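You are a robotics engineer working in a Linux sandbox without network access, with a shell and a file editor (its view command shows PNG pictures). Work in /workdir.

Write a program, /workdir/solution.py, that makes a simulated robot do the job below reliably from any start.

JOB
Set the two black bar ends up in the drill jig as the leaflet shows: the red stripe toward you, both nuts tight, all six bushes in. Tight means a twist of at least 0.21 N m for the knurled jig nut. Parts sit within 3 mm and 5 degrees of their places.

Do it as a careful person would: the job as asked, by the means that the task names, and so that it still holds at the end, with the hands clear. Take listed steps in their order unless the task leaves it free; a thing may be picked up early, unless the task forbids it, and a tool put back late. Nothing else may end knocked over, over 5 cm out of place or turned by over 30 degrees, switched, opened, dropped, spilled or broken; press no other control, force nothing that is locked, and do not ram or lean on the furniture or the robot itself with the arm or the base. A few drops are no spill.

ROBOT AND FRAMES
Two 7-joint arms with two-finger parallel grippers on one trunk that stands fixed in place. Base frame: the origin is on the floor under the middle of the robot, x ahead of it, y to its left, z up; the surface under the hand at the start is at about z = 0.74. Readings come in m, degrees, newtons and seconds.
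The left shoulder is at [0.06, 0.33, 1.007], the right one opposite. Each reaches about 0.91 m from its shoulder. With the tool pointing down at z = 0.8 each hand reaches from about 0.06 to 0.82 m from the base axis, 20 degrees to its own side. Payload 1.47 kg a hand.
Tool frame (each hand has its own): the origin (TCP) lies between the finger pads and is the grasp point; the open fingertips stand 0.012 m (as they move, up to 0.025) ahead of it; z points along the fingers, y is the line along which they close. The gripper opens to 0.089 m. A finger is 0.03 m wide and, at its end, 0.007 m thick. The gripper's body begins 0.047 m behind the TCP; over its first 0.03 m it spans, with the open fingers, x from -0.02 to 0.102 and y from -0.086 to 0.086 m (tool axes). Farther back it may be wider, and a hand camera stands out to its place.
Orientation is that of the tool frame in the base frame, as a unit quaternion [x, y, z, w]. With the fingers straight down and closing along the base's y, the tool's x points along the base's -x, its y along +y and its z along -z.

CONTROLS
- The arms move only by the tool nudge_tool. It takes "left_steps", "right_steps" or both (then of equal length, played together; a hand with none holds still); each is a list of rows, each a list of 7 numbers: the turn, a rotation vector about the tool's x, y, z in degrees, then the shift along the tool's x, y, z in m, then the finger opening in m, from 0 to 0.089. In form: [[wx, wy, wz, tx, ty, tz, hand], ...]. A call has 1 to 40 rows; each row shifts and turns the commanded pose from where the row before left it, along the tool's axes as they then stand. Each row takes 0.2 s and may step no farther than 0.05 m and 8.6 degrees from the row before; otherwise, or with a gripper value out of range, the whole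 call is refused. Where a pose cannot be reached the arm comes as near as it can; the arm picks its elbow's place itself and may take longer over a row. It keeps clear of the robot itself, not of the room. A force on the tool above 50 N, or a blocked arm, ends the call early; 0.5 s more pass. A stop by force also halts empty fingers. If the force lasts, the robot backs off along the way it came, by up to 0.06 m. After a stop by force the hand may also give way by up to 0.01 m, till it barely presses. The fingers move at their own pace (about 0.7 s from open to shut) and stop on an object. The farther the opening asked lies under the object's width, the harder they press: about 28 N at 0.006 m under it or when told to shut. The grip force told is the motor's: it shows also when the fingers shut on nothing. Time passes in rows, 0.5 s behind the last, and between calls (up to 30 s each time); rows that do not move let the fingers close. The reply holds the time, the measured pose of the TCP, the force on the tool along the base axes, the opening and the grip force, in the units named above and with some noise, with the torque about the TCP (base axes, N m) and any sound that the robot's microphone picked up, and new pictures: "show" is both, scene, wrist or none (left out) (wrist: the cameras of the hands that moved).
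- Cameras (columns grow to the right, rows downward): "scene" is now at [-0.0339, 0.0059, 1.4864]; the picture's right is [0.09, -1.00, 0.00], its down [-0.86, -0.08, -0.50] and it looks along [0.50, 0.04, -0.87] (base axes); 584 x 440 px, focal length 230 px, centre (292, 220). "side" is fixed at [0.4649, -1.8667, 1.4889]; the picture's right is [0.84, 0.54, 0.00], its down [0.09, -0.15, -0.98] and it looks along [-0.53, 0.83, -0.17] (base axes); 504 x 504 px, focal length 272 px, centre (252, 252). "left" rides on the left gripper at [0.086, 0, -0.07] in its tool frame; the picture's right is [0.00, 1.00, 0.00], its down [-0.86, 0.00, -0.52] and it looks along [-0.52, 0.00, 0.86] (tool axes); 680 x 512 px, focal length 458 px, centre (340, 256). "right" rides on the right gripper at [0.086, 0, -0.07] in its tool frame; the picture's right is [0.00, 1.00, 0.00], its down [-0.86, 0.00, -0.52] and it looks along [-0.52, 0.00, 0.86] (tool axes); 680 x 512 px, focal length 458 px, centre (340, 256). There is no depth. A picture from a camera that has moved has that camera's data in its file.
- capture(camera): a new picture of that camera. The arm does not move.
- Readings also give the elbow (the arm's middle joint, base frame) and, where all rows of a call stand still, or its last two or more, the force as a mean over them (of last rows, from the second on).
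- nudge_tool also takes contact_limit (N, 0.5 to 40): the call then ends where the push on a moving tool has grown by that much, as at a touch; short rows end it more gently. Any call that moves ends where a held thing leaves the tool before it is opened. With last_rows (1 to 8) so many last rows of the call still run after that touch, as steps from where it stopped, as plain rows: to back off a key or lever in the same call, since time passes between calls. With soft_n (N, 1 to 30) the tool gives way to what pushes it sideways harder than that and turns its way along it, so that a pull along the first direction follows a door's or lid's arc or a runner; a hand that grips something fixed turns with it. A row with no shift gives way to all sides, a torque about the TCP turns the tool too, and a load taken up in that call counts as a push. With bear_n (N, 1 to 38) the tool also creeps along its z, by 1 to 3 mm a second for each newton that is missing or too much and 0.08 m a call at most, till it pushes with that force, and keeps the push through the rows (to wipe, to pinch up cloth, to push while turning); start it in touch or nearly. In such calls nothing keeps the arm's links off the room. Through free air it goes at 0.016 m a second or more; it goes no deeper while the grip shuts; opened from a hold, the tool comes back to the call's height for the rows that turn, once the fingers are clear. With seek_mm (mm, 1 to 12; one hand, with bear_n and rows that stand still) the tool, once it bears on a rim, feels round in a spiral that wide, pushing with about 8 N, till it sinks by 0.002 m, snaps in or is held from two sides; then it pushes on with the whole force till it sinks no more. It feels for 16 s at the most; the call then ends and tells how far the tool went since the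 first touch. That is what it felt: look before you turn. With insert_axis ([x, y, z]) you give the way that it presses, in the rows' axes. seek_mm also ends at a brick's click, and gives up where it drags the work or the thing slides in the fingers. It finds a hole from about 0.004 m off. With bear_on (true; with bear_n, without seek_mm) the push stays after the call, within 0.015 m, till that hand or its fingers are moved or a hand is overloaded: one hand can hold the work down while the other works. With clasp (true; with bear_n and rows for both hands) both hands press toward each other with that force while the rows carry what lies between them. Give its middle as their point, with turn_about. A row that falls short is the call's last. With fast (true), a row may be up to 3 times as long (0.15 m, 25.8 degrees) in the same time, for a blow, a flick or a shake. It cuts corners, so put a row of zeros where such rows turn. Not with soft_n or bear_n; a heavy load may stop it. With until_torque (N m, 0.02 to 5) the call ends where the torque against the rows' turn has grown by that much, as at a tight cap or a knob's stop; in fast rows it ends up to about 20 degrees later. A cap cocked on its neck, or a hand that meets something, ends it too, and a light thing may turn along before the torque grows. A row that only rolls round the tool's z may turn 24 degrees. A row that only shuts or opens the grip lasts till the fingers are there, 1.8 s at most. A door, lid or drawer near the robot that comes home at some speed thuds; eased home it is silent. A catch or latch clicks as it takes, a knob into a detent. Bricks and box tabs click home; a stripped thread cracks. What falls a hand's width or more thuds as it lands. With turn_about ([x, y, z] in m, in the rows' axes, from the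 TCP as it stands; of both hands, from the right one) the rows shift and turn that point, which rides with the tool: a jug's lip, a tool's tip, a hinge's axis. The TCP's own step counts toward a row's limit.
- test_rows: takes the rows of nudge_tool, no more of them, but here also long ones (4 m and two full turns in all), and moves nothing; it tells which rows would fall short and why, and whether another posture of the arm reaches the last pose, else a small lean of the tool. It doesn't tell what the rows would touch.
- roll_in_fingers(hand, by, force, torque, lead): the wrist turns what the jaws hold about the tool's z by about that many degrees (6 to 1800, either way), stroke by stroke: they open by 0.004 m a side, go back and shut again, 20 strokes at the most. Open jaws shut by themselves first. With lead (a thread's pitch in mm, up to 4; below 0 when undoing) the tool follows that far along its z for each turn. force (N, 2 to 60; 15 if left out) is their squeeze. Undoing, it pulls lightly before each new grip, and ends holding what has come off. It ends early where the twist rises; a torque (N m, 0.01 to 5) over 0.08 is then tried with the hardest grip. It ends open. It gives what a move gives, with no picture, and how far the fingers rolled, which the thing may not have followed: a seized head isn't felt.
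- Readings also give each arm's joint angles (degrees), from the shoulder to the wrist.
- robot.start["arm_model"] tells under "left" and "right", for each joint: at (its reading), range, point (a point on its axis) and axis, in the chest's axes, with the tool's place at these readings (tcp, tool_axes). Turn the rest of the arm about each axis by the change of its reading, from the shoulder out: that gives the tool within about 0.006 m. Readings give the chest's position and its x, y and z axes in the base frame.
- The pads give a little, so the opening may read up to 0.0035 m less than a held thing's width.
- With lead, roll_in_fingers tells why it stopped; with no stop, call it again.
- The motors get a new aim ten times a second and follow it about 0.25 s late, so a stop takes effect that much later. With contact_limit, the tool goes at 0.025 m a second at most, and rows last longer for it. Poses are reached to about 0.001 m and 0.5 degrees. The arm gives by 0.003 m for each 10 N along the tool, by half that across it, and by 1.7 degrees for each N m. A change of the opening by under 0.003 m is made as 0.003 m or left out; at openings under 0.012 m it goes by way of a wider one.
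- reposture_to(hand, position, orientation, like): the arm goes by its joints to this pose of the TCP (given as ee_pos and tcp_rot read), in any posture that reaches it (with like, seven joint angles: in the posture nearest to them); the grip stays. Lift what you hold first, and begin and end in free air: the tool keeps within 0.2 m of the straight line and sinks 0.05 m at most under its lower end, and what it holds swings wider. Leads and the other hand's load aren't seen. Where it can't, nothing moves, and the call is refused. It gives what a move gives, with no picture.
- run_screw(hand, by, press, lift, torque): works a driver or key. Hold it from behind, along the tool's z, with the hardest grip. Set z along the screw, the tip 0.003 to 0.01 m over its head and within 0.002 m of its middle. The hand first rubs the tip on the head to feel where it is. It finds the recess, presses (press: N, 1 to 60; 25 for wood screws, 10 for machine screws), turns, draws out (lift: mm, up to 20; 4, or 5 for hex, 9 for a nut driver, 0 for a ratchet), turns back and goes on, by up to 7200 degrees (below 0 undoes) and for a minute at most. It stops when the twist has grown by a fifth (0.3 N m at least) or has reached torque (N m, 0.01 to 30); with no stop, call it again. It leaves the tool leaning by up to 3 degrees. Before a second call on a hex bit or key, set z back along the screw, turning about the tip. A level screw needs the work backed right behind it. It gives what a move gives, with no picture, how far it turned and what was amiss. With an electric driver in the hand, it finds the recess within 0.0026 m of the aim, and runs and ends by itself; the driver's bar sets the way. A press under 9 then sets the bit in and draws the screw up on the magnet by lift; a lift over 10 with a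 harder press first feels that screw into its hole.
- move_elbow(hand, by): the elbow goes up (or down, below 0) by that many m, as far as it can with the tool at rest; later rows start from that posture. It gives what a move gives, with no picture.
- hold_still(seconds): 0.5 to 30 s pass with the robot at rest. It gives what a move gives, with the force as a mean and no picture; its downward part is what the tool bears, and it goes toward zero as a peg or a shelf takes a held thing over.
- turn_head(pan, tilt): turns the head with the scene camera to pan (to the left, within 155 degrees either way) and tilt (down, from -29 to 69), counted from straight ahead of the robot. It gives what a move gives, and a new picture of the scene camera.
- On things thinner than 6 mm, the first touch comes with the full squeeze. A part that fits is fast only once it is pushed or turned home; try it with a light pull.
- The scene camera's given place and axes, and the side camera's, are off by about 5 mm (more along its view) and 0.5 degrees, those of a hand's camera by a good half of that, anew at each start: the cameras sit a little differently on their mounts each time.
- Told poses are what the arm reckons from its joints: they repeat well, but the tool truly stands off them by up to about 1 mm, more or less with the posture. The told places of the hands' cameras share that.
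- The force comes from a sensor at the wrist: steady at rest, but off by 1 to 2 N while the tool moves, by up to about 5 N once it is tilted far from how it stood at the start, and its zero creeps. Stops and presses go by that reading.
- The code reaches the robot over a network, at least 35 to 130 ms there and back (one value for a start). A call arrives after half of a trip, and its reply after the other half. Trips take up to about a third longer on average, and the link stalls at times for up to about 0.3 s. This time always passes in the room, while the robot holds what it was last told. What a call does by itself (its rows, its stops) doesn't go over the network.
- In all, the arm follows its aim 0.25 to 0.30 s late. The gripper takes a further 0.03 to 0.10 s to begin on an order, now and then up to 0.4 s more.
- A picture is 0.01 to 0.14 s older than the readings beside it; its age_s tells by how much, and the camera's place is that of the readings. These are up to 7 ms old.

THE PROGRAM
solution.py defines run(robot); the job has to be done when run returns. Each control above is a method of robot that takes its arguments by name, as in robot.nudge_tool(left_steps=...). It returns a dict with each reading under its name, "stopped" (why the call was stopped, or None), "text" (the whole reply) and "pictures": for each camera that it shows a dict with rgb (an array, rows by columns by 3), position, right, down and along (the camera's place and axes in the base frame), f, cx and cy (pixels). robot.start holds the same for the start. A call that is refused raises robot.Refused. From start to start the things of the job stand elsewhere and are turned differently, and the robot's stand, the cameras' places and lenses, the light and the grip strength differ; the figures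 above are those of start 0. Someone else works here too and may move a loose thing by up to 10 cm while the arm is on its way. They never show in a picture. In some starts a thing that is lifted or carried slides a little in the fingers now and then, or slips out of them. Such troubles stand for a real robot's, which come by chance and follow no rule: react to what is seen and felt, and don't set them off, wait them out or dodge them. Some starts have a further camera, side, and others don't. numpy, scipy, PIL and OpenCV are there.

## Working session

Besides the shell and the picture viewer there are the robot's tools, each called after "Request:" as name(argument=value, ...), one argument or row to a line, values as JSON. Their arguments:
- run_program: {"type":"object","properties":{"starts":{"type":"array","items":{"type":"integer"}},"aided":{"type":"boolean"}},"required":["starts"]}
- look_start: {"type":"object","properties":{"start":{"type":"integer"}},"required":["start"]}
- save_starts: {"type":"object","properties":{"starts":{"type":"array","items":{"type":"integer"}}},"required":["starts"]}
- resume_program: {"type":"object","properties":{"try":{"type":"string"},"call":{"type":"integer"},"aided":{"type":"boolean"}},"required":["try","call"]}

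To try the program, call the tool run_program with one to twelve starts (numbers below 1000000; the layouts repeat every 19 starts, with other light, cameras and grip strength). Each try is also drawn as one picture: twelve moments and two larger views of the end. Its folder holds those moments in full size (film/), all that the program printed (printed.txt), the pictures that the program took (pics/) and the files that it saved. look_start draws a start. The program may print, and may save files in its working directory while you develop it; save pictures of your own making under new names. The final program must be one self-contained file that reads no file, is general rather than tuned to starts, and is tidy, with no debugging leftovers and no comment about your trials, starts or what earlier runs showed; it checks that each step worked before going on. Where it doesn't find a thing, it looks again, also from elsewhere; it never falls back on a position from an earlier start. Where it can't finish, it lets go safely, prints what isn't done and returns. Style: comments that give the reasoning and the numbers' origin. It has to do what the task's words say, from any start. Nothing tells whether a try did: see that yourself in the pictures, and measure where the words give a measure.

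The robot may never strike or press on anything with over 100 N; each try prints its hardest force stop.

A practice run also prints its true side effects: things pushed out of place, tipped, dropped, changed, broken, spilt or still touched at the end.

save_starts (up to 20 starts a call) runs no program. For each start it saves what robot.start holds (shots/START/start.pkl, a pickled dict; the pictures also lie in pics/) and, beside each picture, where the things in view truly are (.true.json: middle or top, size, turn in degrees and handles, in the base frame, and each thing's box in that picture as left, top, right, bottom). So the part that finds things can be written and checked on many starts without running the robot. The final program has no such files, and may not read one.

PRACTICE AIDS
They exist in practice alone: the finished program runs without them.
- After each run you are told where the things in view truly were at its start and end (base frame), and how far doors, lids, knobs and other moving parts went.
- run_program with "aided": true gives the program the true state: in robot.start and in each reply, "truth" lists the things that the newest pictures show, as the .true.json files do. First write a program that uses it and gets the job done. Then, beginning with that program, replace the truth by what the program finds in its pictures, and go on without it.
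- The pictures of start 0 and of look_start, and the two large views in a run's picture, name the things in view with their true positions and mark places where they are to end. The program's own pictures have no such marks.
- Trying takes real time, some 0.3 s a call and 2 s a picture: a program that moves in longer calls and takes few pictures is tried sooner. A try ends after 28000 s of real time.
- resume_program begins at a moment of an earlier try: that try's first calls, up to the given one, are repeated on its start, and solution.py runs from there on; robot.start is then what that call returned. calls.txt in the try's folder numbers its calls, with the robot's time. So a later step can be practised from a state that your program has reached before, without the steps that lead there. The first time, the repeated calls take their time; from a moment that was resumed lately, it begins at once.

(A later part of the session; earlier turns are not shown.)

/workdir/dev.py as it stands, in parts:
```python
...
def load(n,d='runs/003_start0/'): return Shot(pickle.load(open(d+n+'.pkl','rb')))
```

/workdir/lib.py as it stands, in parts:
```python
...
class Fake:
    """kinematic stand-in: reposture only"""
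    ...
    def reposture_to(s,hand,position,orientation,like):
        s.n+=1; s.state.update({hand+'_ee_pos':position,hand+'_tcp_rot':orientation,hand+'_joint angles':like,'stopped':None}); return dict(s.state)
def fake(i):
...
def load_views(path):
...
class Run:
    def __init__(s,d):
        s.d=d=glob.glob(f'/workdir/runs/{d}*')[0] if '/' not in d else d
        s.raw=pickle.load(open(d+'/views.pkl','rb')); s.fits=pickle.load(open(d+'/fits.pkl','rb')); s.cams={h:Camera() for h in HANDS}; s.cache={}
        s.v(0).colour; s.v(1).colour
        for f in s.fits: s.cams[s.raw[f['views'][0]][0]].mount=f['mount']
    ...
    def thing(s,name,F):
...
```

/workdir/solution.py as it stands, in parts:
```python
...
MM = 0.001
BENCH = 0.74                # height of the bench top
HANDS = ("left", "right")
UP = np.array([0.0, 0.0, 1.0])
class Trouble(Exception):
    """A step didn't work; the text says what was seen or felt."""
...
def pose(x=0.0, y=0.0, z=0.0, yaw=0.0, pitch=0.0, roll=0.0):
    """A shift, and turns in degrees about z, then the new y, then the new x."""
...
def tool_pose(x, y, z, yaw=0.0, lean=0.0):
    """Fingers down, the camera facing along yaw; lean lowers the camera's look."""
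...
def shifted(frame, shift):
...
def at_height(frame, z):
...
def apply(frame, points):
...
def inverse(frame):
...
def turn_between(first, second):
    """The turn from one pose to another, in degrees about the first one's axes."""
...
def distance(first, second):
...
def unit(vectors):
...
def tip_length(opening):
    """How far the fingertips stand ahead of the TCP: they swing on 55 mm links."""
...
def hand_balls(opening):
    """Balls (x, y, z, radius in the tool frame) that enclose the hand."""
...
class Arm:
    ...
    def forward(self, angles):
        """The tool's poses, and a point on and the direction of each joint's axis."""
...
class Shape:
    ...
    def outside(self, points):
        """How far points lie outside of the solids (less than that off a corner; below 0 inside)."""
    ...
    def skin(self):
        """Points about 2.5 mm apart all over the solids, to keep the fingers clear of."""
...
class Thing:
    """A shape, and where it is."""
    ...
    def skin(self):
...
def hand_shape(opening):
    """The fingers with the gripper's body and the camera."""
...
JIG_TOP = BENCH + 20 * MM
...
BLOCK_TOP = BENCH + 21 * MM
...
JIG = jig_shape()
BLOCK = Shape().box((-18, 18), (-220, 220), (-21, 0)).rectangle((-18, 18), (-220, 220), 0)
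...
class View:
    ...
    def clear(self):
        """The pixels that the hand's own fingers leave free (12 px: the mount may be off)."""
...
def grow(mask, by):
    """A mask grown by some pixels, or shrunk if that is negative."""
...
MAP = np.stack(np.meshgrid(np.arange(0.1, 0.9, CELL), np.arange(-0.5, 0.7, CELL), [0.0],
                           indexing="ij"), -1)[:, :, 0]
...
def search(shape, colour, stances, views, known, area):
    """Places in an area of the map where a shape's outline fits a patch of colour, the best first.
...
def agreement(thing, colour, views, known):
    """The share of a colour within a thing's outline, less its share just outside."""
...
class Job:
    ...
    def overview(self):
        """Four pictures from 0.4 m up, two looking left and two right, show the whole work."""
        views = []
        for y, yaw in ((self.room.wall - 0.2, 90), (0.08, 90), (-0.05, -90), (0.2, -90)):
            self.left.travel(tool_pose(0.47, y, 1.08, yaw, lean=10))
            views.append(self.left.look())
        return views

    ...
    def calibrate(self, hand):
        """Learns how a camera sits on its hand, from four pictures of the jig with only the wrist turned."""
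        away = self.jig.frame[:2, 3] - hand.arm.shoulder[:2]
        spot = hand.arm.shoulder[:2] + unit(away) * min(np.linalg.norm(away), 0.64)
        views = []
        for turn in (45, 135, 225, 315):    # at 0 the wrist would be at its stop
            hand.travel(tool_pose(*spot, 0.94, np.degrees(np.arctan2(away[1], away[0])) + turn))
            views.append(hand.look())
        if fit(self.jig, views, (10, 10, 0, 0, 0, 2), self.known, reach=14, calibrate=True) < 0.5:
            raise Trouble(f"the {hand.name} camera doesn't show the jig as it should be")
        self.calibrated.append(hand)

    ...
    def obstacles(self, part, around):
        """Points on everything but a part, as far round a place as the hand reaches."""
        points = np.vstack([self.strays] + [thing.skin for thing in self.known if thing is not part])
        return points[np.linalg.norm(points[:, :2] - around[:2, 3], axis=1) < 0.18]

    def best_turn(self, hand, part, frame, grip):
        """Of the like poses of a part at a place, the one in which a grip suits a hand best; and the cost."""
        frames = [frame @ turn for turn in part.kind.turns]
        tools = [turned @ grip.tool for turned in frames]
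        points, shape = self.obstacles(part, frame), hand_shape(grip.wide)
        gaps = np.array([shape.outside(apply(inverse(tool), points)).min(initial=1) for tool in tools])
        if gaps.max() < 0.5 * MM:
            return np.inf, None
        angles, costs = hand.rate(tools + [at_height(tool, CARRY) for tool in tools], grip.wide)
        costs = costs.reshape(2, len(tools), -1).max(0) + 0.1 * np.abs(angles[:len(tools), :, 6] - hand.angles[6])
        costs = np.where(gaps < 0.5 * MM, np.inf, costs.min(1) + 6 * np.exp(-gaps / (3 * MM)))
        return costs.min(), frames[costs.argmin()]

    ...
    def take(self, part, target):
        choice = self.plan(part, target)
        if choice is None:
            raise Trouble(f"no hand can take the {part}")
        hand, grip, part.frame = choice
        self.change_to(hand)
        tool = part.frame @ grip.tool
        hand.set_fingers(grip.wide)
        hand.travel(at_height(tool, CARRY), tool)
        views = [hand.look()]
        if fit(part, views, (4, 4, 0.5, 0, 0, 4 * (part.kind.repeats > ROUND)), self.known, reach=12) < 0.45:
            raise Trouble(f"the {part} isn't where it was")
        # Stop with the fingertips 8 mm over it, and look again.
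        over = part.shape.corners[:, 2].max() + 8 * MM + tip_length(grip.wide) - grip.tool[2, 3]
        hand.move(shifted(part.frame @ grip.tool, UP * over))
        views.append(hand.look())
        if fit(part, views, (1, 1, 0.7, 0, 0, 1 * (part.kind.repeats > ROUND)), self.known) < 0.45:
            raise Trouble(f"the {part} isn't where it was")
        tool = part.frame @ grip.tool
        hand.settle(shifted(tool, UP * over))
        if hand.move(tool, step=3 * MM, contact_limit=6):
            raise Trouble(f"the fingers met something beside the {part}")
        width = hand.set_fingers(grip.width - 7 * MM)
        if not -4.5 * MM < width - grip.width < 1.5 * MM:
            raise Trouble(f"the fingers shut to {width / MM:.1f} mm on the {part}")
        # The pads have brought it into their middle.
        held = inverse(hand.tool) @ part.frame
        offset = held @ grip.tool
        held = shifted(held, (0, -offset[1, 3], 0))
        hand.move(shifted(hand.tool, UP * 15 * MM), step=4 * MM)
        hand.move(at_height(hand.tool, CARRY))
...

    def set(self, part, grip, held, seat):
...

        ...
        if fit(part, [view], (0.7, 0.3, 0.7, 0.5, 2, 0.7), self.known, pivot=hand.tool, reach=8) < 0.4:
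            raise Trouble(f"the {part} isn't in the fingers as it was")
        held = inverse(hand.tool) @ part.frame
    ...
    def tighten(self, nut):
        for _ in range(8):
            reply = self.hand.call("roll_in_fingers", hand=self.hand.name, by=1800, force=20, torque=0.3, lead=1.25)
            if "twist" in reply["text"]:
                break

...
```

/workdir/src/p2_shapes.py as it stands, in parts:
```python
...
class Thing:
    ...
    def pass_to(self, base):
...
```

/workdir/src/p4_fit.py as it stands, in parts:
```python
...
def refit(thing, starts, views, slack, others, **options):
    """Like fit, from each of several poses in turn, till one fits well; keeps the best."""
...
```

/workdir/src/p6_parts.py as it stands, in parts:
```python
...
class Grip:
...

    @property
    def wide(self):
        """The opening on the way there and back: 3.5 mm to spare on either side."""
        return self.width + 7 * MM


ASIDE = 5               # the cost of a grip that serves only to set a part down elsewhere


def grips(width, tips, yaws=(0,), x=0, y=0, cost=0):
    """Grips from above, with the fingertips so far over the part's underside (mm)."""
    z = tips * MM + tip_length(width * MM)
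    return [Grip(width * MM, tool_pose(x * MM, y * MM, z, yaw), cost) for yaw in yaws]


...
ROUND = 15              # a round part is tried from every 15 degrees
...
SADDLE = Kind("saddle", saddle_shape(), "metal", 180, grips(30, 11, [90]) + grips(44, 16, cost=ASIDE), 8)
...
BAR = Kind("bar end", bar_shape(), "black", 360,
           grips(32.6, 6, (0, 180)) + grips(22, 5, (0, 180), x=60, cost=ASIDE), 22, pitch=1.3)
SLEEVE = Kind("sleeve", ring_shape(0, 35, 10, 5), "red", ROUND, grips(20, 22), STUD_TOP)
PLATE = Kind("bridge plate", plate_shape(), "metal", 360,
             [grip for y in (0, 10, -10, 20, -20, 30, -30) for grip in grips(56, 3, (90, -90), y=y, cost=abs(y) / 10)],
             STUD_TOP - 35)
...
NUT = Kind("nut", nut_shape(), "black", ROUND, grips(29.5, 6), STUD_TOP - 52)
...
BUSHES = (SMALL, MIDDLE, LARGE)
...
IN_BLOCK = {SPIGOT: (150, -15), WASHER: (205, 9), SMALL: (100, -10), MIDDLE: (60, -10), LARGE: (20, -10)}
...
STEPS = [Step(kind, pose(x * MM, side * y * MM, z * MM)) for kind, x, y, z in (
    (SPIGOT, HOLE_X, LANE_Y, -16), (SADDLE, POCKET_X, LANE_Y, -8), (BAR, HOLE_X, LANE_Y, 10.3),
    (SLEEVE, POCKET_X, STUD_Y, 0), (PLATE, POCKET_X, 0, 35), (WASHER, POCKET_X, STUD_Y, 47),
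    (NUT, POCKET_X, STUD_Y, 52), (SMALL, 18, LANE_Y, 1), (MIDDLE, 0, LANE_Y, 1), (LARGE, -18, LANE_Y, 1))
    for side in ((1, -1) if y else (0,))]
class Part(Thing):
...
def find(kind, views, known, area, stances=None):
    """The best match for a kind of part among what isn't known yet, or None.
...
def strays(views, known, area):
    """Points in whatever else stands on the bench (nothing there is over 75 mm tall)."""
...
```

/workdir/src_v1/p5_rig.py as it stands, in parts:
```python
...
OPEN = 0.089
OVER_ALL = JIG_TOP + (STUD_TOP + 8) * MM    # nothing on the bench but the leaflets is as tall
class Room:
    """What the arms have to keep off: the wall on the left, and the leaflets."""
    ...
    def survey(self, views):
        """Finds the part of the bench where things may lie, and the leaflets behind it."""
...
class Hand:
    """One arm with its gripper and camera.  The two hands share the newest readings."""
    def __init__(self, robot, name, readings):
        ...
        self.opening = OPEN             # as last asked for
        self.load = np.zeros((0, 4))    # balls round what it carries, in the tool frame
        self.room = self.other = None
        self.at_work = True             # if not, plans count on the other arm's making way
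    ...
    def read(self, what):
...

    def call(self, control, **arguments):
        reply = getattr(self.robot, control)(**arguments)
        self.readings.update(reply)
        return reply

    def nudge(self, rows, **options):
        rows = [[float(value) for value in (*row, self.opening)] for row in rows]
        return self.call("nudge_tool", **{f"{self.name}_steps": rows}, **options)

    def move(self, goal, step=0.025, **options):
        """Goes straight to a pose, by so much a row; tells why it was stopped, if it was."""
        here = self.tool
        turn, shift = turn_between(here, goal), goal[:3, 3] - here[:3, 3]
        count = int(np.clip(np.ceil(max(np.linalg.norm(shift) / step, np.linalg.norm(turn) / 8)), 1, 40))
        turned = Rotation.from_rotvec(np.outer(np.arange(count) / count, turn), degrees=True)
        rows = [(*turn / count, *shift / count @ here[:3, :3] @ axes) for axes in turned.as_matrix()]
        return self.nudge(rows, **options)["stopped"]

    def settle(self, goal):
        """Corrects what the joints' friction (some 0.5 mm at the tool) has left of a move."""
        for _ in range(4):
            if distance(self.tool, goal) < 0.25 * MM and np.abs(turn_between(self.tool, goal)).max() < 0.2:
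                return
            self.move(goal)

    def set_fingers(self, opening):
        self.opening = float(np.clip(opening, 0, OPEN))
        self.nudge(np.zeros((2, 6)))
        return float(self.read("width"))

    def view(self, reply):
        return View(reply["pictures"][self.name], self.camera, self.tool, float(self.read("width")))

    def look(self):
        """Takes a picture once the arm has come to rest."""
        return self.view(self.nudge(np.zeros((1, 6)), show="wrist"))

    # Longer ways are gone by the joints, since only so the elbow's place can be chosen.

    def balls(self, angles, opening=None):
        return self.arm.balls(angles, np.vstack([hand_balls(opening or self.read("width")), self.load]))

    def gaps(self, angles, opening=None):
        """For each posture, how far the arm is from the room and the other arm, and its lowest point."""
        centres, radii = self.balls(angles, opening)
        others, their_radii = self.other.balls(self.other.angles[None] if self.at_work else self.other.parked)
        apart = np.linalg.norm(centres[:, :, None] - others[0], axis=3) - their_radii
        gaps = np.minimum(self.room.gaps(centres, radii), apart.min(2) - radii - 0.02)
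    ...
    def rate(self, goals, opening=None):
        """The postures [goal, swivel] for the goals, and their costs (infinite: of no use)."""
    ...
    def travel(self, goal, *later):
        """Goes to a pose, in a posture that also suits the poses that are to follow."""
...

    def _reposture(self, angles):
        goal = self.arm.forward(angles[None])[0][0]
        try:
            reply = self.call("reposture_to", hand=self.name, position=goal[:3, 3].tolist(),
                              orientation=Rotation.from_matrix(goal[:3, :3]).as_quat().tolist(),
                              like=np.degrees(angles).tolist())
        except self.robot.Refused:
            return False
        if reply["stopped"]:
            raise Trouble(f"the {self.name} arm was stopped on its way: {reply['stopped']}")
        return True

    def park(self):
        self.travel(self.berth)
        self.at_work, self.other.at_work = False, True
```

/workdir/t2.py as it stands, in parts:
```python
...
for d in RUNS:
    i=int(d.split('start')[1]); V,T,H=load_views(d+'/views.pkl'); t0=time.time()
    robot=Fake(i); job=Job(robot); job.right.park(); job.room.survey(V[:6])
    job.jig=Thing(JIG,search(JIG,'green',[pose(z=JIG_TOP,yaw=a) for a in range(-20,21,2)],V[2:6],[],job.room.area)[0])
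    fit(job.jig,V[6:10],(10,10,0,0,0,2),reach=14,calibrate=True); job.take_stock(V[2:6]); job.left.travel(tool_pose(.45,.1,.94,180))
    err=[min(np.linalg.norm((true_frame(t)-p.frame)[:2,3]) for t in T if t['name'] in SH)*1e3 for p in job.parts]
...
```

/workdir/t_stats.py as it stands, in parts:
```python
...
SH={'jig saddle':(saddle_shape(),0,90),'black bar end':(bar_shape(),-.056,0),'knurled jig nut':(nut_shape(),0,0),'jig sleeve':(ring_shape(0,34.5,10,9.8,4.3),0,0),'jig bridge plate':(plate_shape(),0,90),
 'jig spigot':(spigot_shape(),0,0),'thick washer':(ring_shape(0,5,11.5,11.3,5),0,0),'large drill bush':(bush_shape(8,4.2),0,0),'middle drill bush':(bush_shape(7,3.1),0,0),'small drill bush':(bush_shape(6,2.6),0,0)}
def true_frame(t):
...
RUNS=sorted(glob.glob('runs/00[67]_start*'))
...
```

View /workdir/v/a.png

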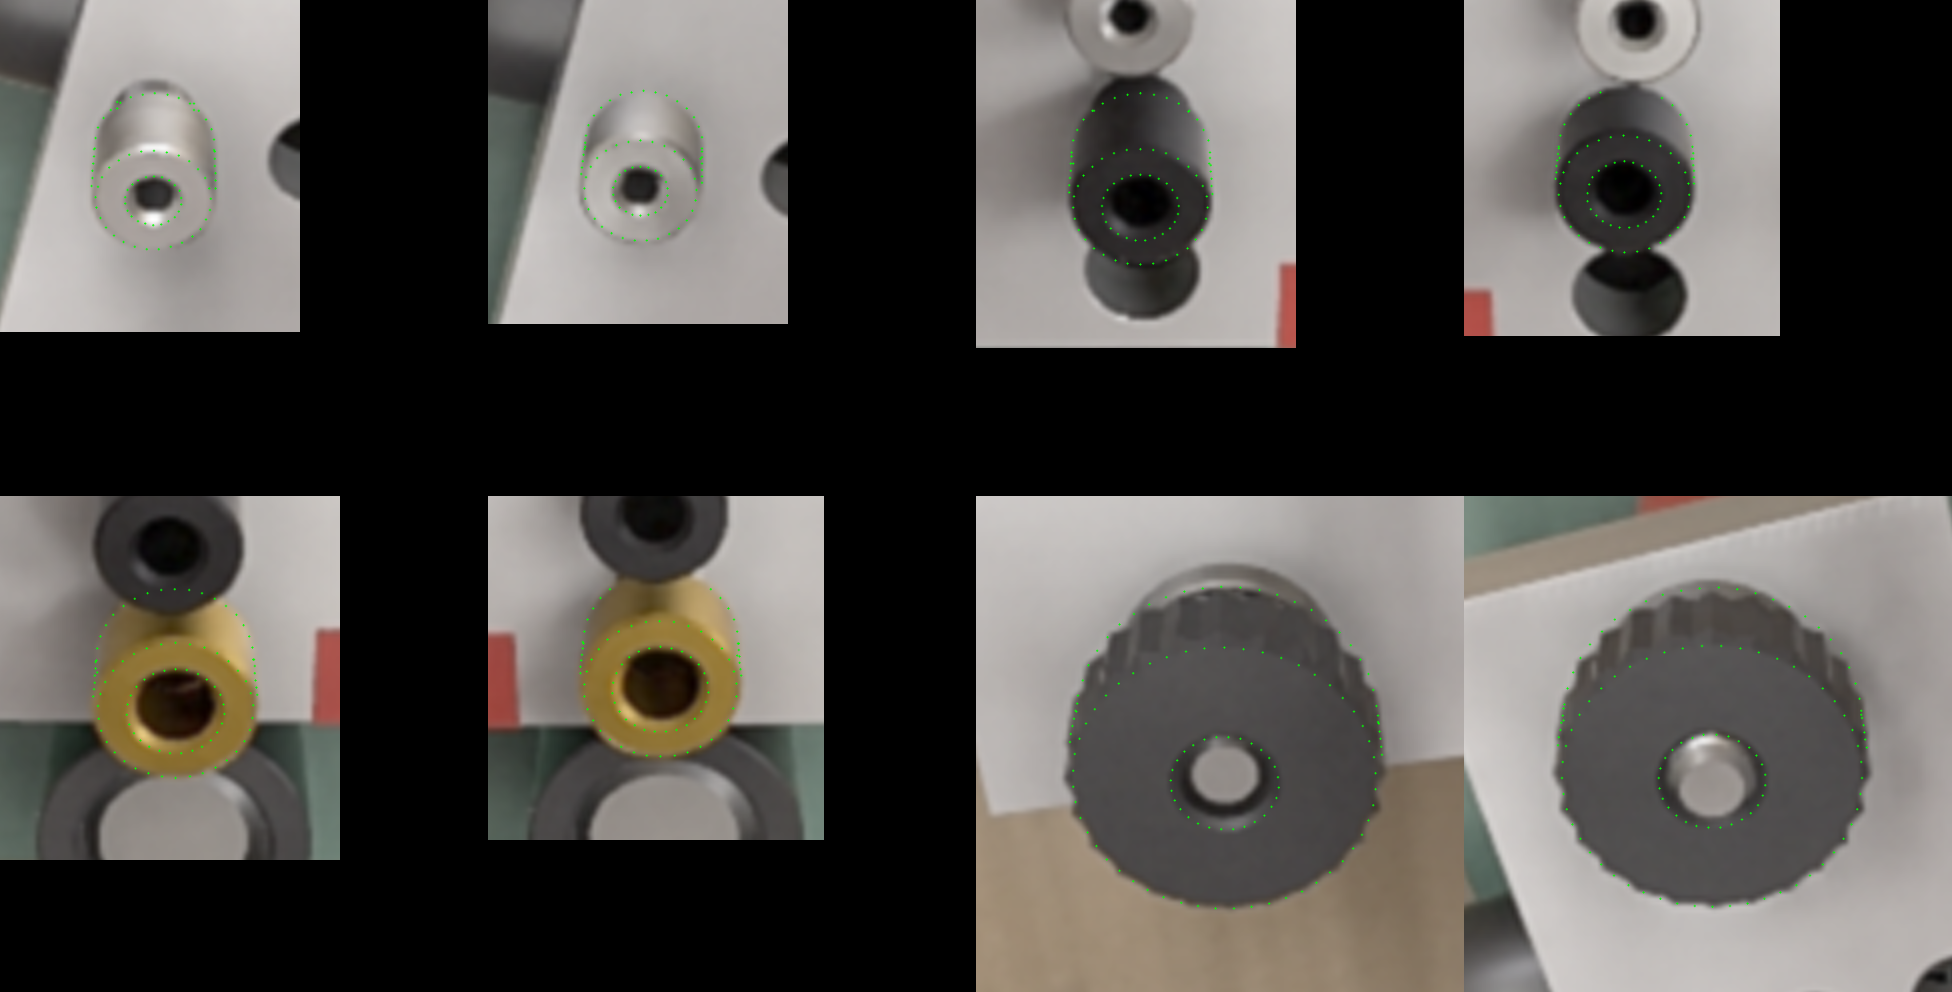

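```bash
cd /workdir && python3 - <<'E'
def sub(p,a,b):
    s=open(p).read(); assert s.count(a)==1,(p,a,s.count(a)); open(p,'w').write(s.replace(a,b))
def cut(p,a,b,new):
    s=open(p).read(); i=s.index(a); j=s.index(b,i) if b else len(s); open(p,'w').write(s[:i]+new+s[j:])
p='src/p5_rig.py'
sub(p,'''        self.load = np.zeros((0, 4))    # balls round what it carries, in the tool frame
''','''        self.aim = self.tool            # the pose last asked for; rows start from there
        self.part = self.grip = None    # what it holds, and how
''')
sub(p,'''    @property
    def angles(self):''','''    frame = tool                        # as the base of what it holds

    @property
    def angles(self):''')
cut(p,'    def call(','    def view(','''    def call(self, control, **arguments):
        reply = getattr(self.robot, control)(**arguments)
        self.readings.update(reply)
        if self.part and not self.grip.fits(self.read("width")):
            part = self.part
            self.let_go(None)
            raise Trouble(f"the {part} has left the fingers")
        return reply

    def let_go(self, base):
        """Notes that what it held now rests on base."""
        self.part.pass_to(base)
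        self.part = self.grip = None

    def nudge(self, rows, **options):
        rows = [[float(value) for value in (*row, self.opening)] for row in rows]
        return self.call("nudge_tool", **{f"{self.name}_steps": rows}, **options)

    def rows_to(self, goal, step):
        turn, shift = turn_between(self.aim, goal), goal[:3, 3] - self.aim[:3, 3]
        count = int(np.clip(np.ceil(max(np.linalg.norm(shift) / step, np.linalg.norm(turn) / 8)), 1, 40))
        turned = Rotation.from_rotvec(np.outer(np.arange(count) / count, turn), degrees=True)
        return [(*turn / count, *shift / count @ self.aim[:3, :3] @ axes) for axes in turned.as_matrix()]

    def move(self, goal, step=0.025):
        """Goes straight to a pose through free air, by so much a row."""
        rows, self.aim = self.rows_to(goal, step), goal
        stopped = self.nudge(rows)["stopped"]
        if stopped:
            self.aim = self.tool
            raise Trouble(f"the {self.name} hand was stopped: {stopped}")

    def feel(self, goal, step, force):
        """Goes straight toward a pose till it meets so many N; tells whether it did."""
        way = unit(goal[:3, 3] - self.aim[:3, 3])
        rows, self.aim = self.rows_to(goal, step), goal
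        touched = self.nudge(rows, contact_limit=force)["stopped"] is not None
        if touched:                     # the aim stays on its line, as far along as the tool got
            self.aim = shifted(goal, way * (way @ (self.tool[:3, 3] - goal[:3, 3])))
        return touched

    def settle(self, goal):
        """Goes to a pose, and takes out some of the up to 1 mm that the arm misses it by."""
        self.move(goal, 3 * MM)
        for _ in range(3):
            miss = (self.tool[:3, 3] - goal[:3, 3]) * (1, 1, 0)
            if np.linalg.norm(miss) < 0.45 * MM:
                return
            self.aim = shifted(self.aim, 0.6 * miss)
            self.move(goal)

    def set_fingers(self, opening):
        self.opening = float(np.clip(opening, 0, OPEN))
        self.nudge(np.zeros((2, 6)))
        return float(self.read("width"))

''')
cut(p,'    def balls(','    def gaps(self, angles, opening','''    def balls(self, angles, opening=None):
        carried = hand_balls(opening or self.read("width"))
        if self.part:
            corners = apply(self.part.place, self.part.shape.corners)
            carried = np.vstack([carried, np.pad(corners, ((0, 0), (0, 1)))])
        return self.arm.balls(angles, carried)

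''')
cut(p,'    def _reposture(','    def park','''    def _reposture(self, angles):
        goal = self.arm.forward(angles[None])[0][0]
        try:
            stopped = self.call("reposture_to", hand=self.name, position=goal[:3, 3].tolist(),
                                orientation=Rotation.from_matrix(goal[:3, :3]).as_quat().tolist(),
                                like=np.degrees(angles).tolist())["stopped"]
        except self.robot.Refused:
            return False
        finally:
            self.aim = goal if distance(goal, self.tool) < 2 * MM else self.tool
        if stopped:
            raise Trouble(f"the {self.name} arm was stopped on its way: {stopped}")
        return True

''')
p='src/p6_parts.py'
sub(p,'''        return self.width + 7 * MM
''','''        return self.width + 7 * MM

    @property
    def shut(self):
        """The opening that gives the full squeeze."""
        return self.width - 7 * MM

    def fits(self, opening):
        """Whether the part is between the pads, which give by up to 3.5 mm."""
        return -4.5 * MM < opening - self.width < 1.5 * MM
''')
E
cat > src/p7_job.py <<'E'
# ----------------------------------------------------------- knowing the bench

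CARRY = 0.91            # the TCP's height on the way: the longest part then clears the studs by 20 mm


class Bench:
    """The two hands, and all that they have found on the bench."""

    def __init__(self, robot):
        readings = dict(robot.start)
        self.left, self.right = self.hands = [Hand(robot, name, readings) for name in HANDS]
        self.start_views = [hand.view(robot.start) for hand in self.hands]
        self.room = Room(self.start_views)
        for hand, other in zip(self.hands, self.hands[::-1]):
            hand.room, hand.other = self.room, other
        self.hand = self.left           # the one at work; the other is parked
        self.jig = self.block = None
        self.jig_by = {}                # where each arm reckons the jig to be
        self.parts = []                 # those that are still to go in
        self.done = {}                  # those that are in, by their steps
        self.strays = np.zeros((0, 3))

    @property
    def known(self):
        return [thing for thing in (self.jig, self.block, *self.parts, *self.done.values()) if thing]

    def begin(self):
        self.right.park()
        views = self.overview()
        self.room.survey(views + self.start_views)
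        stances = [pose(z=JIG_TOP, yaw=yaw) for yaw in range(-20, 21, 2)]
        self.jig = Thing(JIG, search(JIG, "green", stances, views, [], self.room.area)[0])
        self.change_to(self.left)
        self.take_stock(views)

    def overview(self):
        """Four pictures from 0.4 m up, two looking left and two right, show the whole work."""
        views = []
        self.left.set_fingers(OPEN)
        for y, yaw in ((self.room.wall - 0.2, 90), (0.08, 90), (-0.05, -90), (0.2, -90)):
            self.left.travel(tool_pose(0.47, y, 1.08, yaw, lean=10))
            views.append(self.left.look())
        return views

    def change_to(self, hand):
        if hand is not self.hand:
            self.hand.park()
            self.hand = hand
        if hand not in self.jig_by:
            self.calibrate(hand)
        self.jig.frame = self.jig_by[hand]

    def calibrate(self, hand):
        """Learns how a camera sits on its hand, from four pictures of the jig with only the wrist turned."""
        away = self.jig.frame[:2, 3] - hand.arm.shoulder[:2]
        spot = hand.arm.shoulder[:2] + unit(away) * min(np.linalg.norm(away), 0.64)
        views = []
        for turn in (45, 135, 225, 315):    # at 0 the wrist would be at its stop
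            hand.travel(tool_pose(*spot, 0.94, np.degrees(np.arctan2(away[1], away[0])) + turn))
            views.append(hand.look())
        if fit(self.jig, views, (10, 10, 0, 0, 0, 2), self.known, reach=14, calibrate=True) < 0.5:
            raise Trouble(f"the {hand.name} camera doesn't show the jig as it should be")
        self.jig_by[hand] = self.jig.frame

    def take_stock(self, views):
        """Finds the block and the loose parts anew."""
        area = self.room.area
        self.parts = [part for part in self.parts if part.base is not None]
        stances = [pose(z=BLOCK_TOP, yaw=yaw) for yaw in range(-20, 21)]
        frame = search(BLOCK, "beech", stances, views, [self.jig], area)[0]
        if self.block is None:
            self.block = Thing(BLOCK, frame)
            self.parts = [Part(kind, frame @ pose(0, side * y * MM, z * MM), self.block)
                          for kind, (y, z) in IN_BLOCK.items() for side in (1, -1)]
        self.block.frame = frame
        fit(self.block, views, (3, 15, 0.5, 0, 0, 2), self.known, reach=16)
        for kind in (PLATE, BAR, SLEEVE, SADDLE, NUT, *IN_BLOCK):
            for _ in range(self.missing(kind)):
                part = find(kind, views, self.known, area)
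                if part:
                    self.parts.append(part)
        self.strays = strays(views, self.known, area)

    def missing(self, kind):
        wanted = sum(step.kind is kind and step not in self.done for step in STEPS)
        return wanted - sum(part.kind is kind for part in self.parts)

    # Choosing how to take hold

    def obstacles(self, part, around, reach=0.18):
        """Points on everything but a part, as far round a place as the hand reaches."""
        points = np.vstack([self.strays] + [thing.skin for thing in self.known if thing is not part])
        return points[np.linalg.norm(points[:, :2] - around[:2, 3], axis=1) < reach]

    def best_turn(self, hand, part, frame, grip):
        """Of the like poses of a part at a place, the one in which a grip suits a hand best; and the cost."""
        frames = [frame @ turn for turn in part.kind.turns]
        tools = [turned @ grip.tool for turned in frames]
        points, shape = self.obstacles(part, frame), hand_shape(grip.wide)
        gaps = np.array([shape.outside(apply(inverse(tool), points)).min(initial=1) for tool in tools])
        if gaps.max() < 0.5 * MM:
            return np.inf, None
        angles, costs = hand.rate(tools + [at_height(tool, CARRY) for tool in tools], grip.wide)
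        costs = costs.reshape(2, len(tools), -1).max(0) + 0.1 * np.abs(angles[:len(tools), :, 6] - hand.angles[6])
        costs = np.where(gaps < 0.5 * MM, np.inf, costs.min(1) + 6 * np.exp(-gaps / (3 * MM)))
        return costs.min(), frames[costs.argmin()]

    def plan(self, part, source, target, aside=False):
        """The hand, grip and like pose of a part that suit both its source and its target, or None."""
        best = (np.inf, None)
        for hand in (self.hand, self.hand.other):
            for grip in part.kind.grips:
                # A change of hands takes time, and the right one has farther to reach.
                cost = grip.cost + 3 * (hand is not self.hand) + (hand is self.right)
                if cost < best[0] and (aside or grip.cost < ASIDE):
                    taking, frame = self.best_turn(hand, part, source, grip)
                    cost += taking
                    if cost < best[0]:
                        cost += self.best_turn(hand, part, target, grip)[0]
                    if cost < best[0]:
                        best = cost, (hand, grip, frame)
        return best[1]

    def free_spots(self, part):
        """Places for a part on the bench: the roomiest, and of those the nearest to the jig, first."""
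        ghosts = [apply(self.jig.frame @ step.seat, BAR.shape.skin) for step in STEPS if step.kind is BAR]
        taken = cKDTree(np.vstack([self.obstacles(part, self.jig.frame, 1), *ghosts,
                                   MAP[grow(self.room.area, 16) & ~grow(self.room.area, 15)]])[:, :2])
        cells = MAP[::10, ::10][self.room.area[::10, ::10]]
        spots = []
        for yaw in range(0, part.kind.repeats, 45):
            stance = pose(z=BENCH, yaw=yaw, pitch=part.kind.pitch)
            outline = apply(stance, part.shape.skin[::len(part.shape.skin) // 60])
            room = taken.query((cells[:, None] + outline)[..., :2])[0].min(1)
            costs = 0.1 * np.linalg.norm(cells[:, :2] - self.jig.frame[:2, 3], axis=1) - np.minimum(room, 0.04)
            spots += [(cost, shifted(stance, cell)) for cost, cell, gap in zip(costs, cells, room) if gap > 0.01]
        return [frame for _, frame in sorted(spots, key=lambda spot: spot[0])]


# ------------------------------------------------------------------- the job

class Job(Bench):
    def work(self):
        if self.jig is None:
            self.begin()
        for step in STEPS:
            if step not in self.done:
                self.carry_out(step)
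        self.hand.park()

    def carry_out(self, step):
        """Does a step.  Whatever goes wrong, it frees the hand, looks over the bench and tries again."""
        for attempt in range(5):
            try:
                if attempt:
                    self.free_hand()
                    self.change_to(self.left)
                    self.take_stock(self.overview())
                if step.kind is BAR:
                    self.clear_the_way()
                self.bring(step)
                return
            except Trouble as trouble:
                print(f"{step}: {trouble}")
        raise Trouble(f"the {step} doesn't go in")

    def base_for(self, step):
        if step.kind in BUSHES:
            return next(part for part in self.done.values() if part.kind is PLATE)
        return self.jig

    def bring(self, step):
        # Of two parts, the one that lies farther left goes to the left side, which comes first.
        part = max((part for part in self.parts if part.kind is step.kind),
                   key=lambda part: part.frame[1, 3], default=None)
        if part is None:
            raise Trouble("none is to be seen")
        base = self.base_for(step)
        if self.plan(part, part.frame, base.frame @ step.seat) is None:
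            self.move_aside(part, base.frame @ step.seat)
        self.take(part, base.frame @ step.seat)
        self.insert(base, step.seat)
        self.confirm(part, base, step.seat)
        self.parts.remove(part)
        self.done[step] = part

    def clear_the_way(self):
        """Moves the parts out that the bar ends, which overhang the jig, would hem in."""
        ghosts = [Part(BAR, self.jig.frame @ step.seat) for step in STEPS if step.kind is BAR]
        for part in [part for part in self.parts if part.base is None and part.kind is not BAR]:
            points = np.vstack([ghost.skin for ghost in ghosts])
            if np.linalg.norm(points[:, :2] - part.frame[:2, 3], axis=1).min() < 0.09:
                self.parts += ghosts
                hemmed_in = self.plan(part, part.frame, part.frame) is None
                self.parts = self.parts[:-2]
                if hemmed_in and self.plan(part, part.frame, part.frame, aside=True):
                    self.move_aside(part, at_height(self.jig.frame, OVER_ALL))

    def move_aside(self, part, target):
        """Sets a part down at a free place, from where it can be taken to its target."""
        if self.plan(part, part.frame, part.frame, aside=True):
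            for spot in self.free_spots(part)[:120:6]:
                if self.plan(part, spot, target) and self.plan(part, part.frame, spot, aside=True):
                    self.take(part, spot, aside=True)
                    self.put_down(spot)
                    return
        raise Trouble(f"no hand can take the {part}")

    # Taking

    def take(self, part, target, aside=False):
        choice = self.plan(part, part.frame, target, aside)
        if choice is None:
            raise Trouble(f"no hand can take the {part}")
        hand, grip, part.frame = choice
        self.change_to(hand)
        tool = part.frame @ grip.tool
        hand.set_fingers(grip.wide)
        hand.travel(at_height(tool, CARRY), tool)
        views = [hand.look()]
        self.expect(part, views, (4, 4, 0.5, 0, 0, 4), reach=12)
        # Stop with the fingertips 8 mm over it, and look again.
        over = part.shape.corners[:, 2].max() + 8 * MM + tip_length(grip.wide) - grip.tool[2, 3]
        if hand.feel(shifted(part.frame @ grip.tool, UP * over), 5 * MM, 6):
            raise Trouble(f"the fingers met something over the {part}")
        views.append(hand.look())
        self.expect(part, views, (1, 1, 0.4, 0, 0, 1))
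        tool = part.frame @ grip.tool
        hand.move(shifted(tool, UP * over))
        if hand.feel(tool, 3 * MM, 6):
            raise Trouble(f"the fingers met something beside the {part}")
        width = hand.set_fingers(grip.shut)
        if not grip.fits(width):
            raise Trouble(f"the fingers shut to {width / MM:.1f} mm on the {part}")
        hand.part, hand.grip = part, grip
        part.pass_to(hand)
        part.place = shifted(part.place, (0, -(part.place @ grip.tool)[1, 3], 0))    # the pads have centred it
        hand.move(shifted(hand.aim, UP * 18 * MM), 4 * MM)
        hand.move(at_height(hand.aim, CARRY))

    def expect(self, part, views, slack, **options):
        """Finds a part exactly, near where it is thought to be."""
        slack = (*slack[:5], slack[5] * (part.kind.repeats > ROUND))
        share = fit(part, views, slack, self.known, **options)
        if share < 0.45 or share * agreement(part, part.kind.colour, views, self.known) < 0:
            raise Trouble(f"the {part} isn't where it was")

    # Setting down

    def hover(self, frame, height):
        """Brings the held part so many mm over a pose, and sees how it sits in the fingers.

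        Gives the picture, and which of the part's like poses the hand holds it for.
        """
        hand, part = self.hand, self.hand.part
        cost, frame = self.best_turn(hand, part, frame, hand.grip)
        if not np.isfinite(cost):
            raise Trouble(f"the hand can't bring the {part} there")
        tool = frame @ inverse(part.place)
        hand.travel(at_height(tool, CARRY), tool)
        if hand.feel(shifted(tool, UP * height * MM), 5 * MM, 6):
            raise Trouble(f"the {part} met something on its way down")
        return self.see_hold(), frame

    def see_hold(self):
        """A part may have slid down between the pads, or swung about the line between them."""
        hand, part = self.hand, self.hand.part
        view = hand.look()
        pads = hand.tool @ pose(z=tip_length(hand.grip.width) - 5 * MM)
        starts = [shifted(pads @ pose(pitch=pitch) @ inverse(pads) @ part.frame, UP * -slid * MM)
                  for pitch in (0, 6, -6, 12, -12) for slid in (0, 3, 6, -3)]
        if refit(part, starts, [view], (0.5, 0.3, 1.2, 0.5, 2, 0.7), self.known, pivot=pads, reach=8) < 0.45:
            raise Trouble(f"the {part} isn't in the fingers as it was")
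        return view

    def insert(self, base, seat):
        hand, part = self.hand, self.hand.part
        depth = part.kind.depth
        view, frame = self.hover(base.frame @ seat, depth + 12)
        seat = inverse(base.frame) @ frame
        fit(base, [view], (1, 1, 0.5, 0, 0, 0.3), self.known)

        def tool(height):
            return shifted(base.frame @ seat @ inverse(part.place), UP * height * MM)

        def short():
            return (part.frame[2, 3] - (base.frame @ seat)[2, 3]) / MM

        hand.settle(tool(depth + 2.5))
        # The chamfers lead it in from about 1 mm off, which takes some 7 N sideways.
        touched = hand.feel(tool(depth - 5), 1.5 * MM, 12)
        note("   mouth", touched, round(short(), 2), ((part.frame - base.frame @ seat)[:2, 3] / MM).round(2))
        if touched and short() > depth - 3:
            hand.nudge(np.zeros((2, 6)), bear_n=10, seek_mm=3)
            hand.aim = hand.tool
            note("   sought", round(short(), 2), ((part.frame - base.frame @ seat)[:2, 3] / MM).round(2))
            hand.move(tool(short() + 0.5))
            touched = False
        if not touched and short() > 6:
            touched = hand.feel(tool(4), 3 * MM, 8 if part.kind is NUT else 12)
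        if not touched:
            hand.feel(tool(-5), 1.5 * MM, 8 if part.kind is NUT else 12)
        note("   home", round(short(), 2), ((part.frame - base.frame @ seat)[:2, 3] / MM).round(2))
        grip = hand.grip
        hand.let_go(base)
        if part.kind is NUT:
            self.tighten()
        part.place = seat
        self.withdraw(grip)

    def put_down(self, spot):
        hand, part = self.hand, self.hand.part
        frame = self.hover(spot, 15)[1]
        hand.move(shifted(frame @ inverse(part.place), UP * 6 * MM), 4 * MM)
        hand.feel(shifted(hand.aim, UP * -12 * MM), 1.5 * MM, 4)
        grip = hand.grip
        hand.let_go(None)
        part.frame = frame
        self.withdraw(grip)

    def withdraw(self, grip):
        hand = self.hand
        hand.set_fingers(grip.wide)
        hand.move(shifted(hand.aim, UP * 25 * MM), 5 * MM)

    def free_hand(self):
        """Sets down what the hand holds, and lifts it clear."""
        hand = self.hand
        if hand.part:
            hand.move(at_height(hand.aim, CARRY), 10 * MM)
            for spot in self.free_spots(hand.part)[:120:6]:
                if np.isfinite(self.best_turn(hand, hand.part, spot, hand.grip)[0]):
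                    self.put_down(spot)
                    break
        hand.set_fingers(max(hand.opening, hand.read("width") + 7 * MM))
        self.rise()

    def rise(self):
        if self.hand.aim[2, 3] < CARRY:
            self.hand.move(at_height(self.hand.aim, CARRY))

    def tighten(self):
        hand = self.hand
        for _ in range(6):
            stopped = hand.call("roll_in_fingers", hand=hand.name, by=1800, force=20, torque=0.3, lead=1.25)["stopped"]
            hand.aim = hand.tool
            if stopped:
                break

    def confirm(self, part, base, seat):
        """Sees that a part is home."""
        hand = self.hand
        home = part.frame
        for attempt in range(3):
            view = hand.look()
            share = refit(part, [shifted(home, UP * up * MM) for up in (0, 3, 6, 9)], [view],
                          (0.6, 0.6, 1.5, 1.5, 1.5, 1), self.known, reach=8)
            off = inverse(home) @ part.frame
            note("   seen", round(share, 2), (off[:3, 3] / MM).round(2), turn_between(home, part.frame).round(1))
            if part.kind not in BUSHES or off[2, 3] < 1.5 * MM:
                break
            # Press it home with the shut fingers.
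            over = at_height(hand.aim, part.frame[2, 3] + 22 * MM + tip_length(0))
            opening = hand.opening
            hand.set_fingers(0)
            hand.move(shifted(over, UP * 4 * MM), 4 * MM)
            for force in (5, 10, 20, 30):
                hand.feel(at_height(over, home[2, 3] + 22 * MM + tip_length(0) - 12 * MM), 1 * MM, force)
                note("   pressed", force, round((hand.tool[2, 3] - tip_length(0) - 22 * MM - home[2, 3]) / MM, 2))
            hand.move(shifted(over, UP * 15 * MM), 5 * MM)
            hand.set_fingers(opening)
        part.frame = home
        self.rise()


def run(robot):
    Job(robot).work()
E
cat > d_log.py <<'E'
# ---- development logging (not part of the final program)
import pickle as _pickle, sys as _sys, time as _time, io as _io, base64 as _b64, zlib as _zlib, builtins as _bi
_log=open('log.txt','w'); _views=[]; _fits=[]; _n=[0]; _robot=[None]
np.set_printoptions(precision=2,suppress=True,linewidth=200)
def note(*a): _bi.print(*a,file=_log,flush=True)
def print(*a): _bi.print(*a); note('!! ',*a)
def _six(T): return np.r_[T[:3,3]*1e3,Rotation.from_matrix(T[:3,:3]).as_rotvec(degrees=True)]
class _Spy:
    def __init__(s,robot): s._r=robot; s.start=robot.start; s.Refused=robot.Refused; s.job=None
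    def __getattr__(s,control):
        def call(**k):
            name=k.get('hand') or ('left' if 'left_steps' in k else 'right')
            try: r=getattr(s._r,control)(**k)
            except s.Refused as e: note('   REFUSED',control,e); raise
            _n[0]+=1
            rows=k.get(name+'_steps'); opts={a:b for a,b in k.items() if not a.endswith('_steps') and a not in('position','orientation','like','hand')}
            st=str(r['stopped'] or '').replace("the force on the tool changed by as much as was asked; the commanded pose now lies on the row's line, as far along as the tool got",'TOUCH')
            extra={a:b for a,b in r.items() if a not in('pictures','truth','text','stopped','time') and not a.startswith(('left_','right_','chest','head','stopped in')) and 'joints allow' not in a and b}
            note('   c%d %s %s%s %s t%.0f'%(_n[0],name[0],control[:5],len(rows) if rows else '',opts or '',r['time']),(np.array(r[name+'_ee_pos'])*1e3).round(1),'F',np.array(r[name+'_force']),'w%.1f'%(r[name+'_width']*1e3),'q3 %.0f'%r[name+'_joint angles'][2],'STOP '+st if st else '',extra or '')
            return r
        return call
_view=Hand.view
def _lview(self,reply):
    v=_view(self,reply); v.n=len(_views); _views.append((self.name,reply['pictures'][self.name],self.tool,float(self.read('width')),reply.get('truth'))); return v
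Hand.view=_lview
_fit=fit
def _name(t): return t.kind.name if hasattr(t,'kind') else 'jig' if t.shape is JIG else 'block' if t.shape is BLOCK else '?'
def fit(thing,views,slack,others=(),pivot=None,**k):
    F=thing.frame; q=_fit(thing,views,slack,others,pivot,**k); P=F if pivot is None else pivot
    who=_sys._getframe(1).f_code.co_name
    if who in('refit','expect'): who=_sys._getframe(2).f_code.co_name
    _fits.append(dict(who=who,name=_name(thing),views=[v.n for v in views],before=F,after=thing.frame,pivot=pivot,slack=slack,mount=views[0].camera.mount,others=[(_name(o),o.frame) for o in others if o is not thing],share=q,k=k))
    if who!='find': note('  f%d %s %s v%s share %.2f moved'%(len(_fits)-1,who,_name(thing),[v.n for v in views],q),_six(inverse(P)@thing.frame@inverse(F)@P),*(['agree %.2f'%agreement(thing,thing.kind.colour,views,others)] if who in('take','confirm') else []))
    return q
def _globals():
    G={k:v for k,v in globals().items() if isinstance(v,(Kind,Shape)) or (isinstance(v,type) and v.__module__==Job.__module__)}
    G.update({'step%d'%i:s for i,s in enumerate(STEPS)}); G.update({'shape '+s.kind.name:s.kind.shape for s in STEPS}); G['robot']=_robot[0]; return G
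class _P(_pickle.Pickler):
    def __init__(s,f): super().__init__(f); s.ids={id(v):k for k,v in _globals().items()}
    def persistent_id(s,o): return s.ids.get(id(o))
class _U(_pickle.Unpickler):
    def persistent_load(s,k): return _globals()[k]
def _wrap(cls,name):
    f=getattr(cls,name)
    def g(self,*a,**k):
        note('== %s'%name,*[str(x)+(str((x.frame[:3,3]*1e3).round(1)) if isinstance(x,Part) else '') for x in a if isinstance(x,(Part,Step))])
        if name=='carry_out':
            self.start_views=[]; b=_io.BytesIO(); _P(b).dump(self); open('state_%d.z'%_n[0],'wb').write(_zlib.compress(b.getvalue())); note('   state',_n[0])
        r=f(self,*a,**k)
        if name=='take_stock': note('   stock',[(str(p),(p.frame[:3,3]*1e3).round().astype(int).tolist()) for p in self.parts if p.base is None])
        return r
    setattr(cls,name,g)
for _m in ('carry_out','take','insert','put_down','take_stock','move_aside','free_hand'): _wrap(Job,_m)
_run=run
def run(robot):
    global Job
    robot=_robot[0]=_Spy(robot)
    if '_STATE' in globals():
        _n[0]=_CALL; job=_U(_io.BytesIO(_zlib.decompress(_b64.b64decode(_STATE)))).load(); job.left.readings.update(robot.start)
        _new=Job.__new__; _init=Job.__init__
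        Job.__init__=lambda self,robot: self.__dict__.update(job.__dict__)
    try: _run(robot)
    finally: _pickle.dump(_views,open('views.pkl','wb')); _pickle.dump(_fits,open('fits.pkl','wb'))
E
cat > build.py <<'E'
import sys,glob,base64
args=[a for a in sys.argv[1:] if ':' not in a]
parts=sorted(glob.glob('/workdir/src/p*.py'))+args
text='\n\n'.join(open(p).read().strip('\n')+'\n' for p in parts)
for a in sys.argv[1:]:
    if ':' in a:    # RUN:CALL embeds the saved state for resume_program
        d,c=a.split(':'); f=glob.glob(f'/workdir/runs/{d}*/state_{c}.z')[0]
        text+=f'\n_CALL={c}\n_STATE={base64.b64encode(open(f,"rb").read())!r}\n'
open('/workdir/solution.py','w').write(text)
E
python3 build.py d_log.py && cat t2.py
```

```text
from t_stats import *
def note(*a): pass
for d in RUNS:
    i=int(d.split('start')[1]); V,T,H=load_views(d+'/views.pkl'); t0=time.time()
    robot=Fake(i); job=Job(robot); job.right.park(); job.room.survey(V[:6])
    job.jig=Thing(JIG,search(JIG,'green',[pose(z=JIG_TOP,yaw=a) for a in range(-20,21,2)],V[2:6],[],job.room.area)[0])
    fit(job.jig,V[6:10],(10,10,0,0,0,2),reach=14,calibrate=True); job.take_stock(V[2:6]); job.left.travel(tool_pose(.45,.1,.94,180))
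    err=[min(np.linalg.norm((true_frame(t)-p.frame)[:2,3]) for t in T if t['name'] in SH)*1e3 for p in job.parts]
    line='%d n%d maxerr %.1f strays %d: '%(i,len(job.parts),max(err),len(job.strays))
    for kind,(x,y,z) in STEPS:
        for part,side in zip(sorted((p for p in job.parts if p.kind is kind),key=lambda p:-p.frame[1,3]),(1,-1)):
            seat=job.jig.frame@pose(x*MM,side*y*MM,z*MM); c=job.plan(part,seat)
            line+=' '+kind.name[:3]+(':NONE' if c is None else ':'+c[0].name[0]+str([g is c[1] for g in kind.grips].index(True)))
            part.frame=seat
    print(line.replace(':l0','').replace(':l1',''),'%.0fs'%(time.time()-t0))
```

```bash
cd /workdir && cat > t2.py <<'E'
from t_stats import *
def note(*a): pass
class J(Job):
    line=''
    def take(s,part,target,aside=False):
        c=s.plan(part,part.frame,target,aside)
        if c is None: raise Trouble('no plan')
        s.line+=' '+part.kind.name[:3]+':'+c[0].name[0]+str([g is c[1] for g in part.kind.grips].index(True)); s.cur=part
    def put_down(s,spot): s.line+='>(%d,%d)'%(spot[0,3]*1e3,spot[1,3]*1e3); s.cur.frame=spot
    def insert(s,base,seat): s.cur.base=base; s.cur.place=seat
    def confirm(s,*a): pass
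for d in RUNS:
    i=int(d.split('start')[1]); V,T,H=load_views(d+'/views.pkl'); t0=time.time()
    if len(sys.argv)>1 and str(i) not in sys.argv[1:]: continue
    robot=Fake(i); job=J(robot); job.right.park(); job.room.survey(V[:6])
    job.jig=Thing(JIG,search(JIG,'green',[pose(z=JIG_TOP,yaw=a) for a in range(-20,21,2)],V[2:6],[],job.room.area)[0])
    fit(job.jig,V[6:10],(10,10,0,0,0,2),reach=14,calibrate=True); job.take_stock(V[2:6]); job.left.travel(tool_pose(.45,.1,.94,180))
    err=[min(np.linalg.norm((true_frame(t)-p.frame)[:2,3]) for t in T if t['name'] in SH)*1e3 for p in job.parts]
    job.line='%d n%d maxerr %.1f strays %d: '%(i,len(job.parts),max(err),len(job.strays))
    for step in STEPS:
        try:
            if step.kind is BAR: job.clear_the_way()
            job.bring(step)
        except Trouble as e: job.line+=' [%s]'%e
    print(job.line.replace(':l0','').replace(':l1',''),'%.0fs'%(time.time()-t0),flush=True)
E
cat t_stats.py | head -20; (python3 t2.py 0 7 2 4 6 8 > /tmp/a.txt 2>&1 &  python3 t2.py 9 10 11 13 15 17 > /tmp/b.txt 2>&1; wait); cat /tmp/a.txt /tmp/b.txt
```

```text
from lib import *
SH={'jig saddle':(saddle_shape(),0,90),'black bar end':(bar_shape(),-.056,0),'knurled jig nut':(nut_shape(),0,0),'jig sleeve':(ring_shape(0,34.5,10,9.8,4.3),0,0),'jig bridge plate':(plate_shape(),0,90),
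 'jig spigot':(spigot_shape(),0,0),'thick washer':(ring_shape(0,5,11.5,11.3,5),0,0),'large drill bush':(bush_shape(8,4.2),0,0),'middle drill bush':(bush_shape(7,3.1),0,0),'small drill bush':(bush_shape(6,2.6),0,0)}
def true_frame(t):
    sh,dx,dyaw=SH[t['name']]
    z=t['foot_top_z'][0] if t['name']!='black bar end' else BENCH
    return pose(t['centre'][0],t['centre'][1],z,t['yaw']+dyaw)@pose(dx)
RUNS=sorted(glob.glob('runs/00[67]_start*'))
if __name__=='__main__':
  S={}
  for d in RUNS:
    V,T,H=load_views(d+'/views.pkl')
    for t in T:
        if t['name']=='stripped bar end': sh=Shape().rod((0,0,12),(-50,0,12),9); F=pose(t['centre'][0]+.03,t['centre'][1],BENCH)
        elif t['name']=='jig parts block': sh=BLOCK; F=pose(t['centre'][0],t['centre'][1],BLOCK_TOP,t['yaw']+90)
        elif t['name'] in SH: sh=SH[t['name']][0]; F=true_frame(t)
        else: continue
        if 'bush' in t['name']: sh=Shape().post(11,22,5.5)
        for v in V[2:10]:
            m=v.silhouette(sh,F,-3)&v.clear
Still running in the background as job /tmp/bash_jobs.1000/81b4cb787a99 (pid 2882).
```

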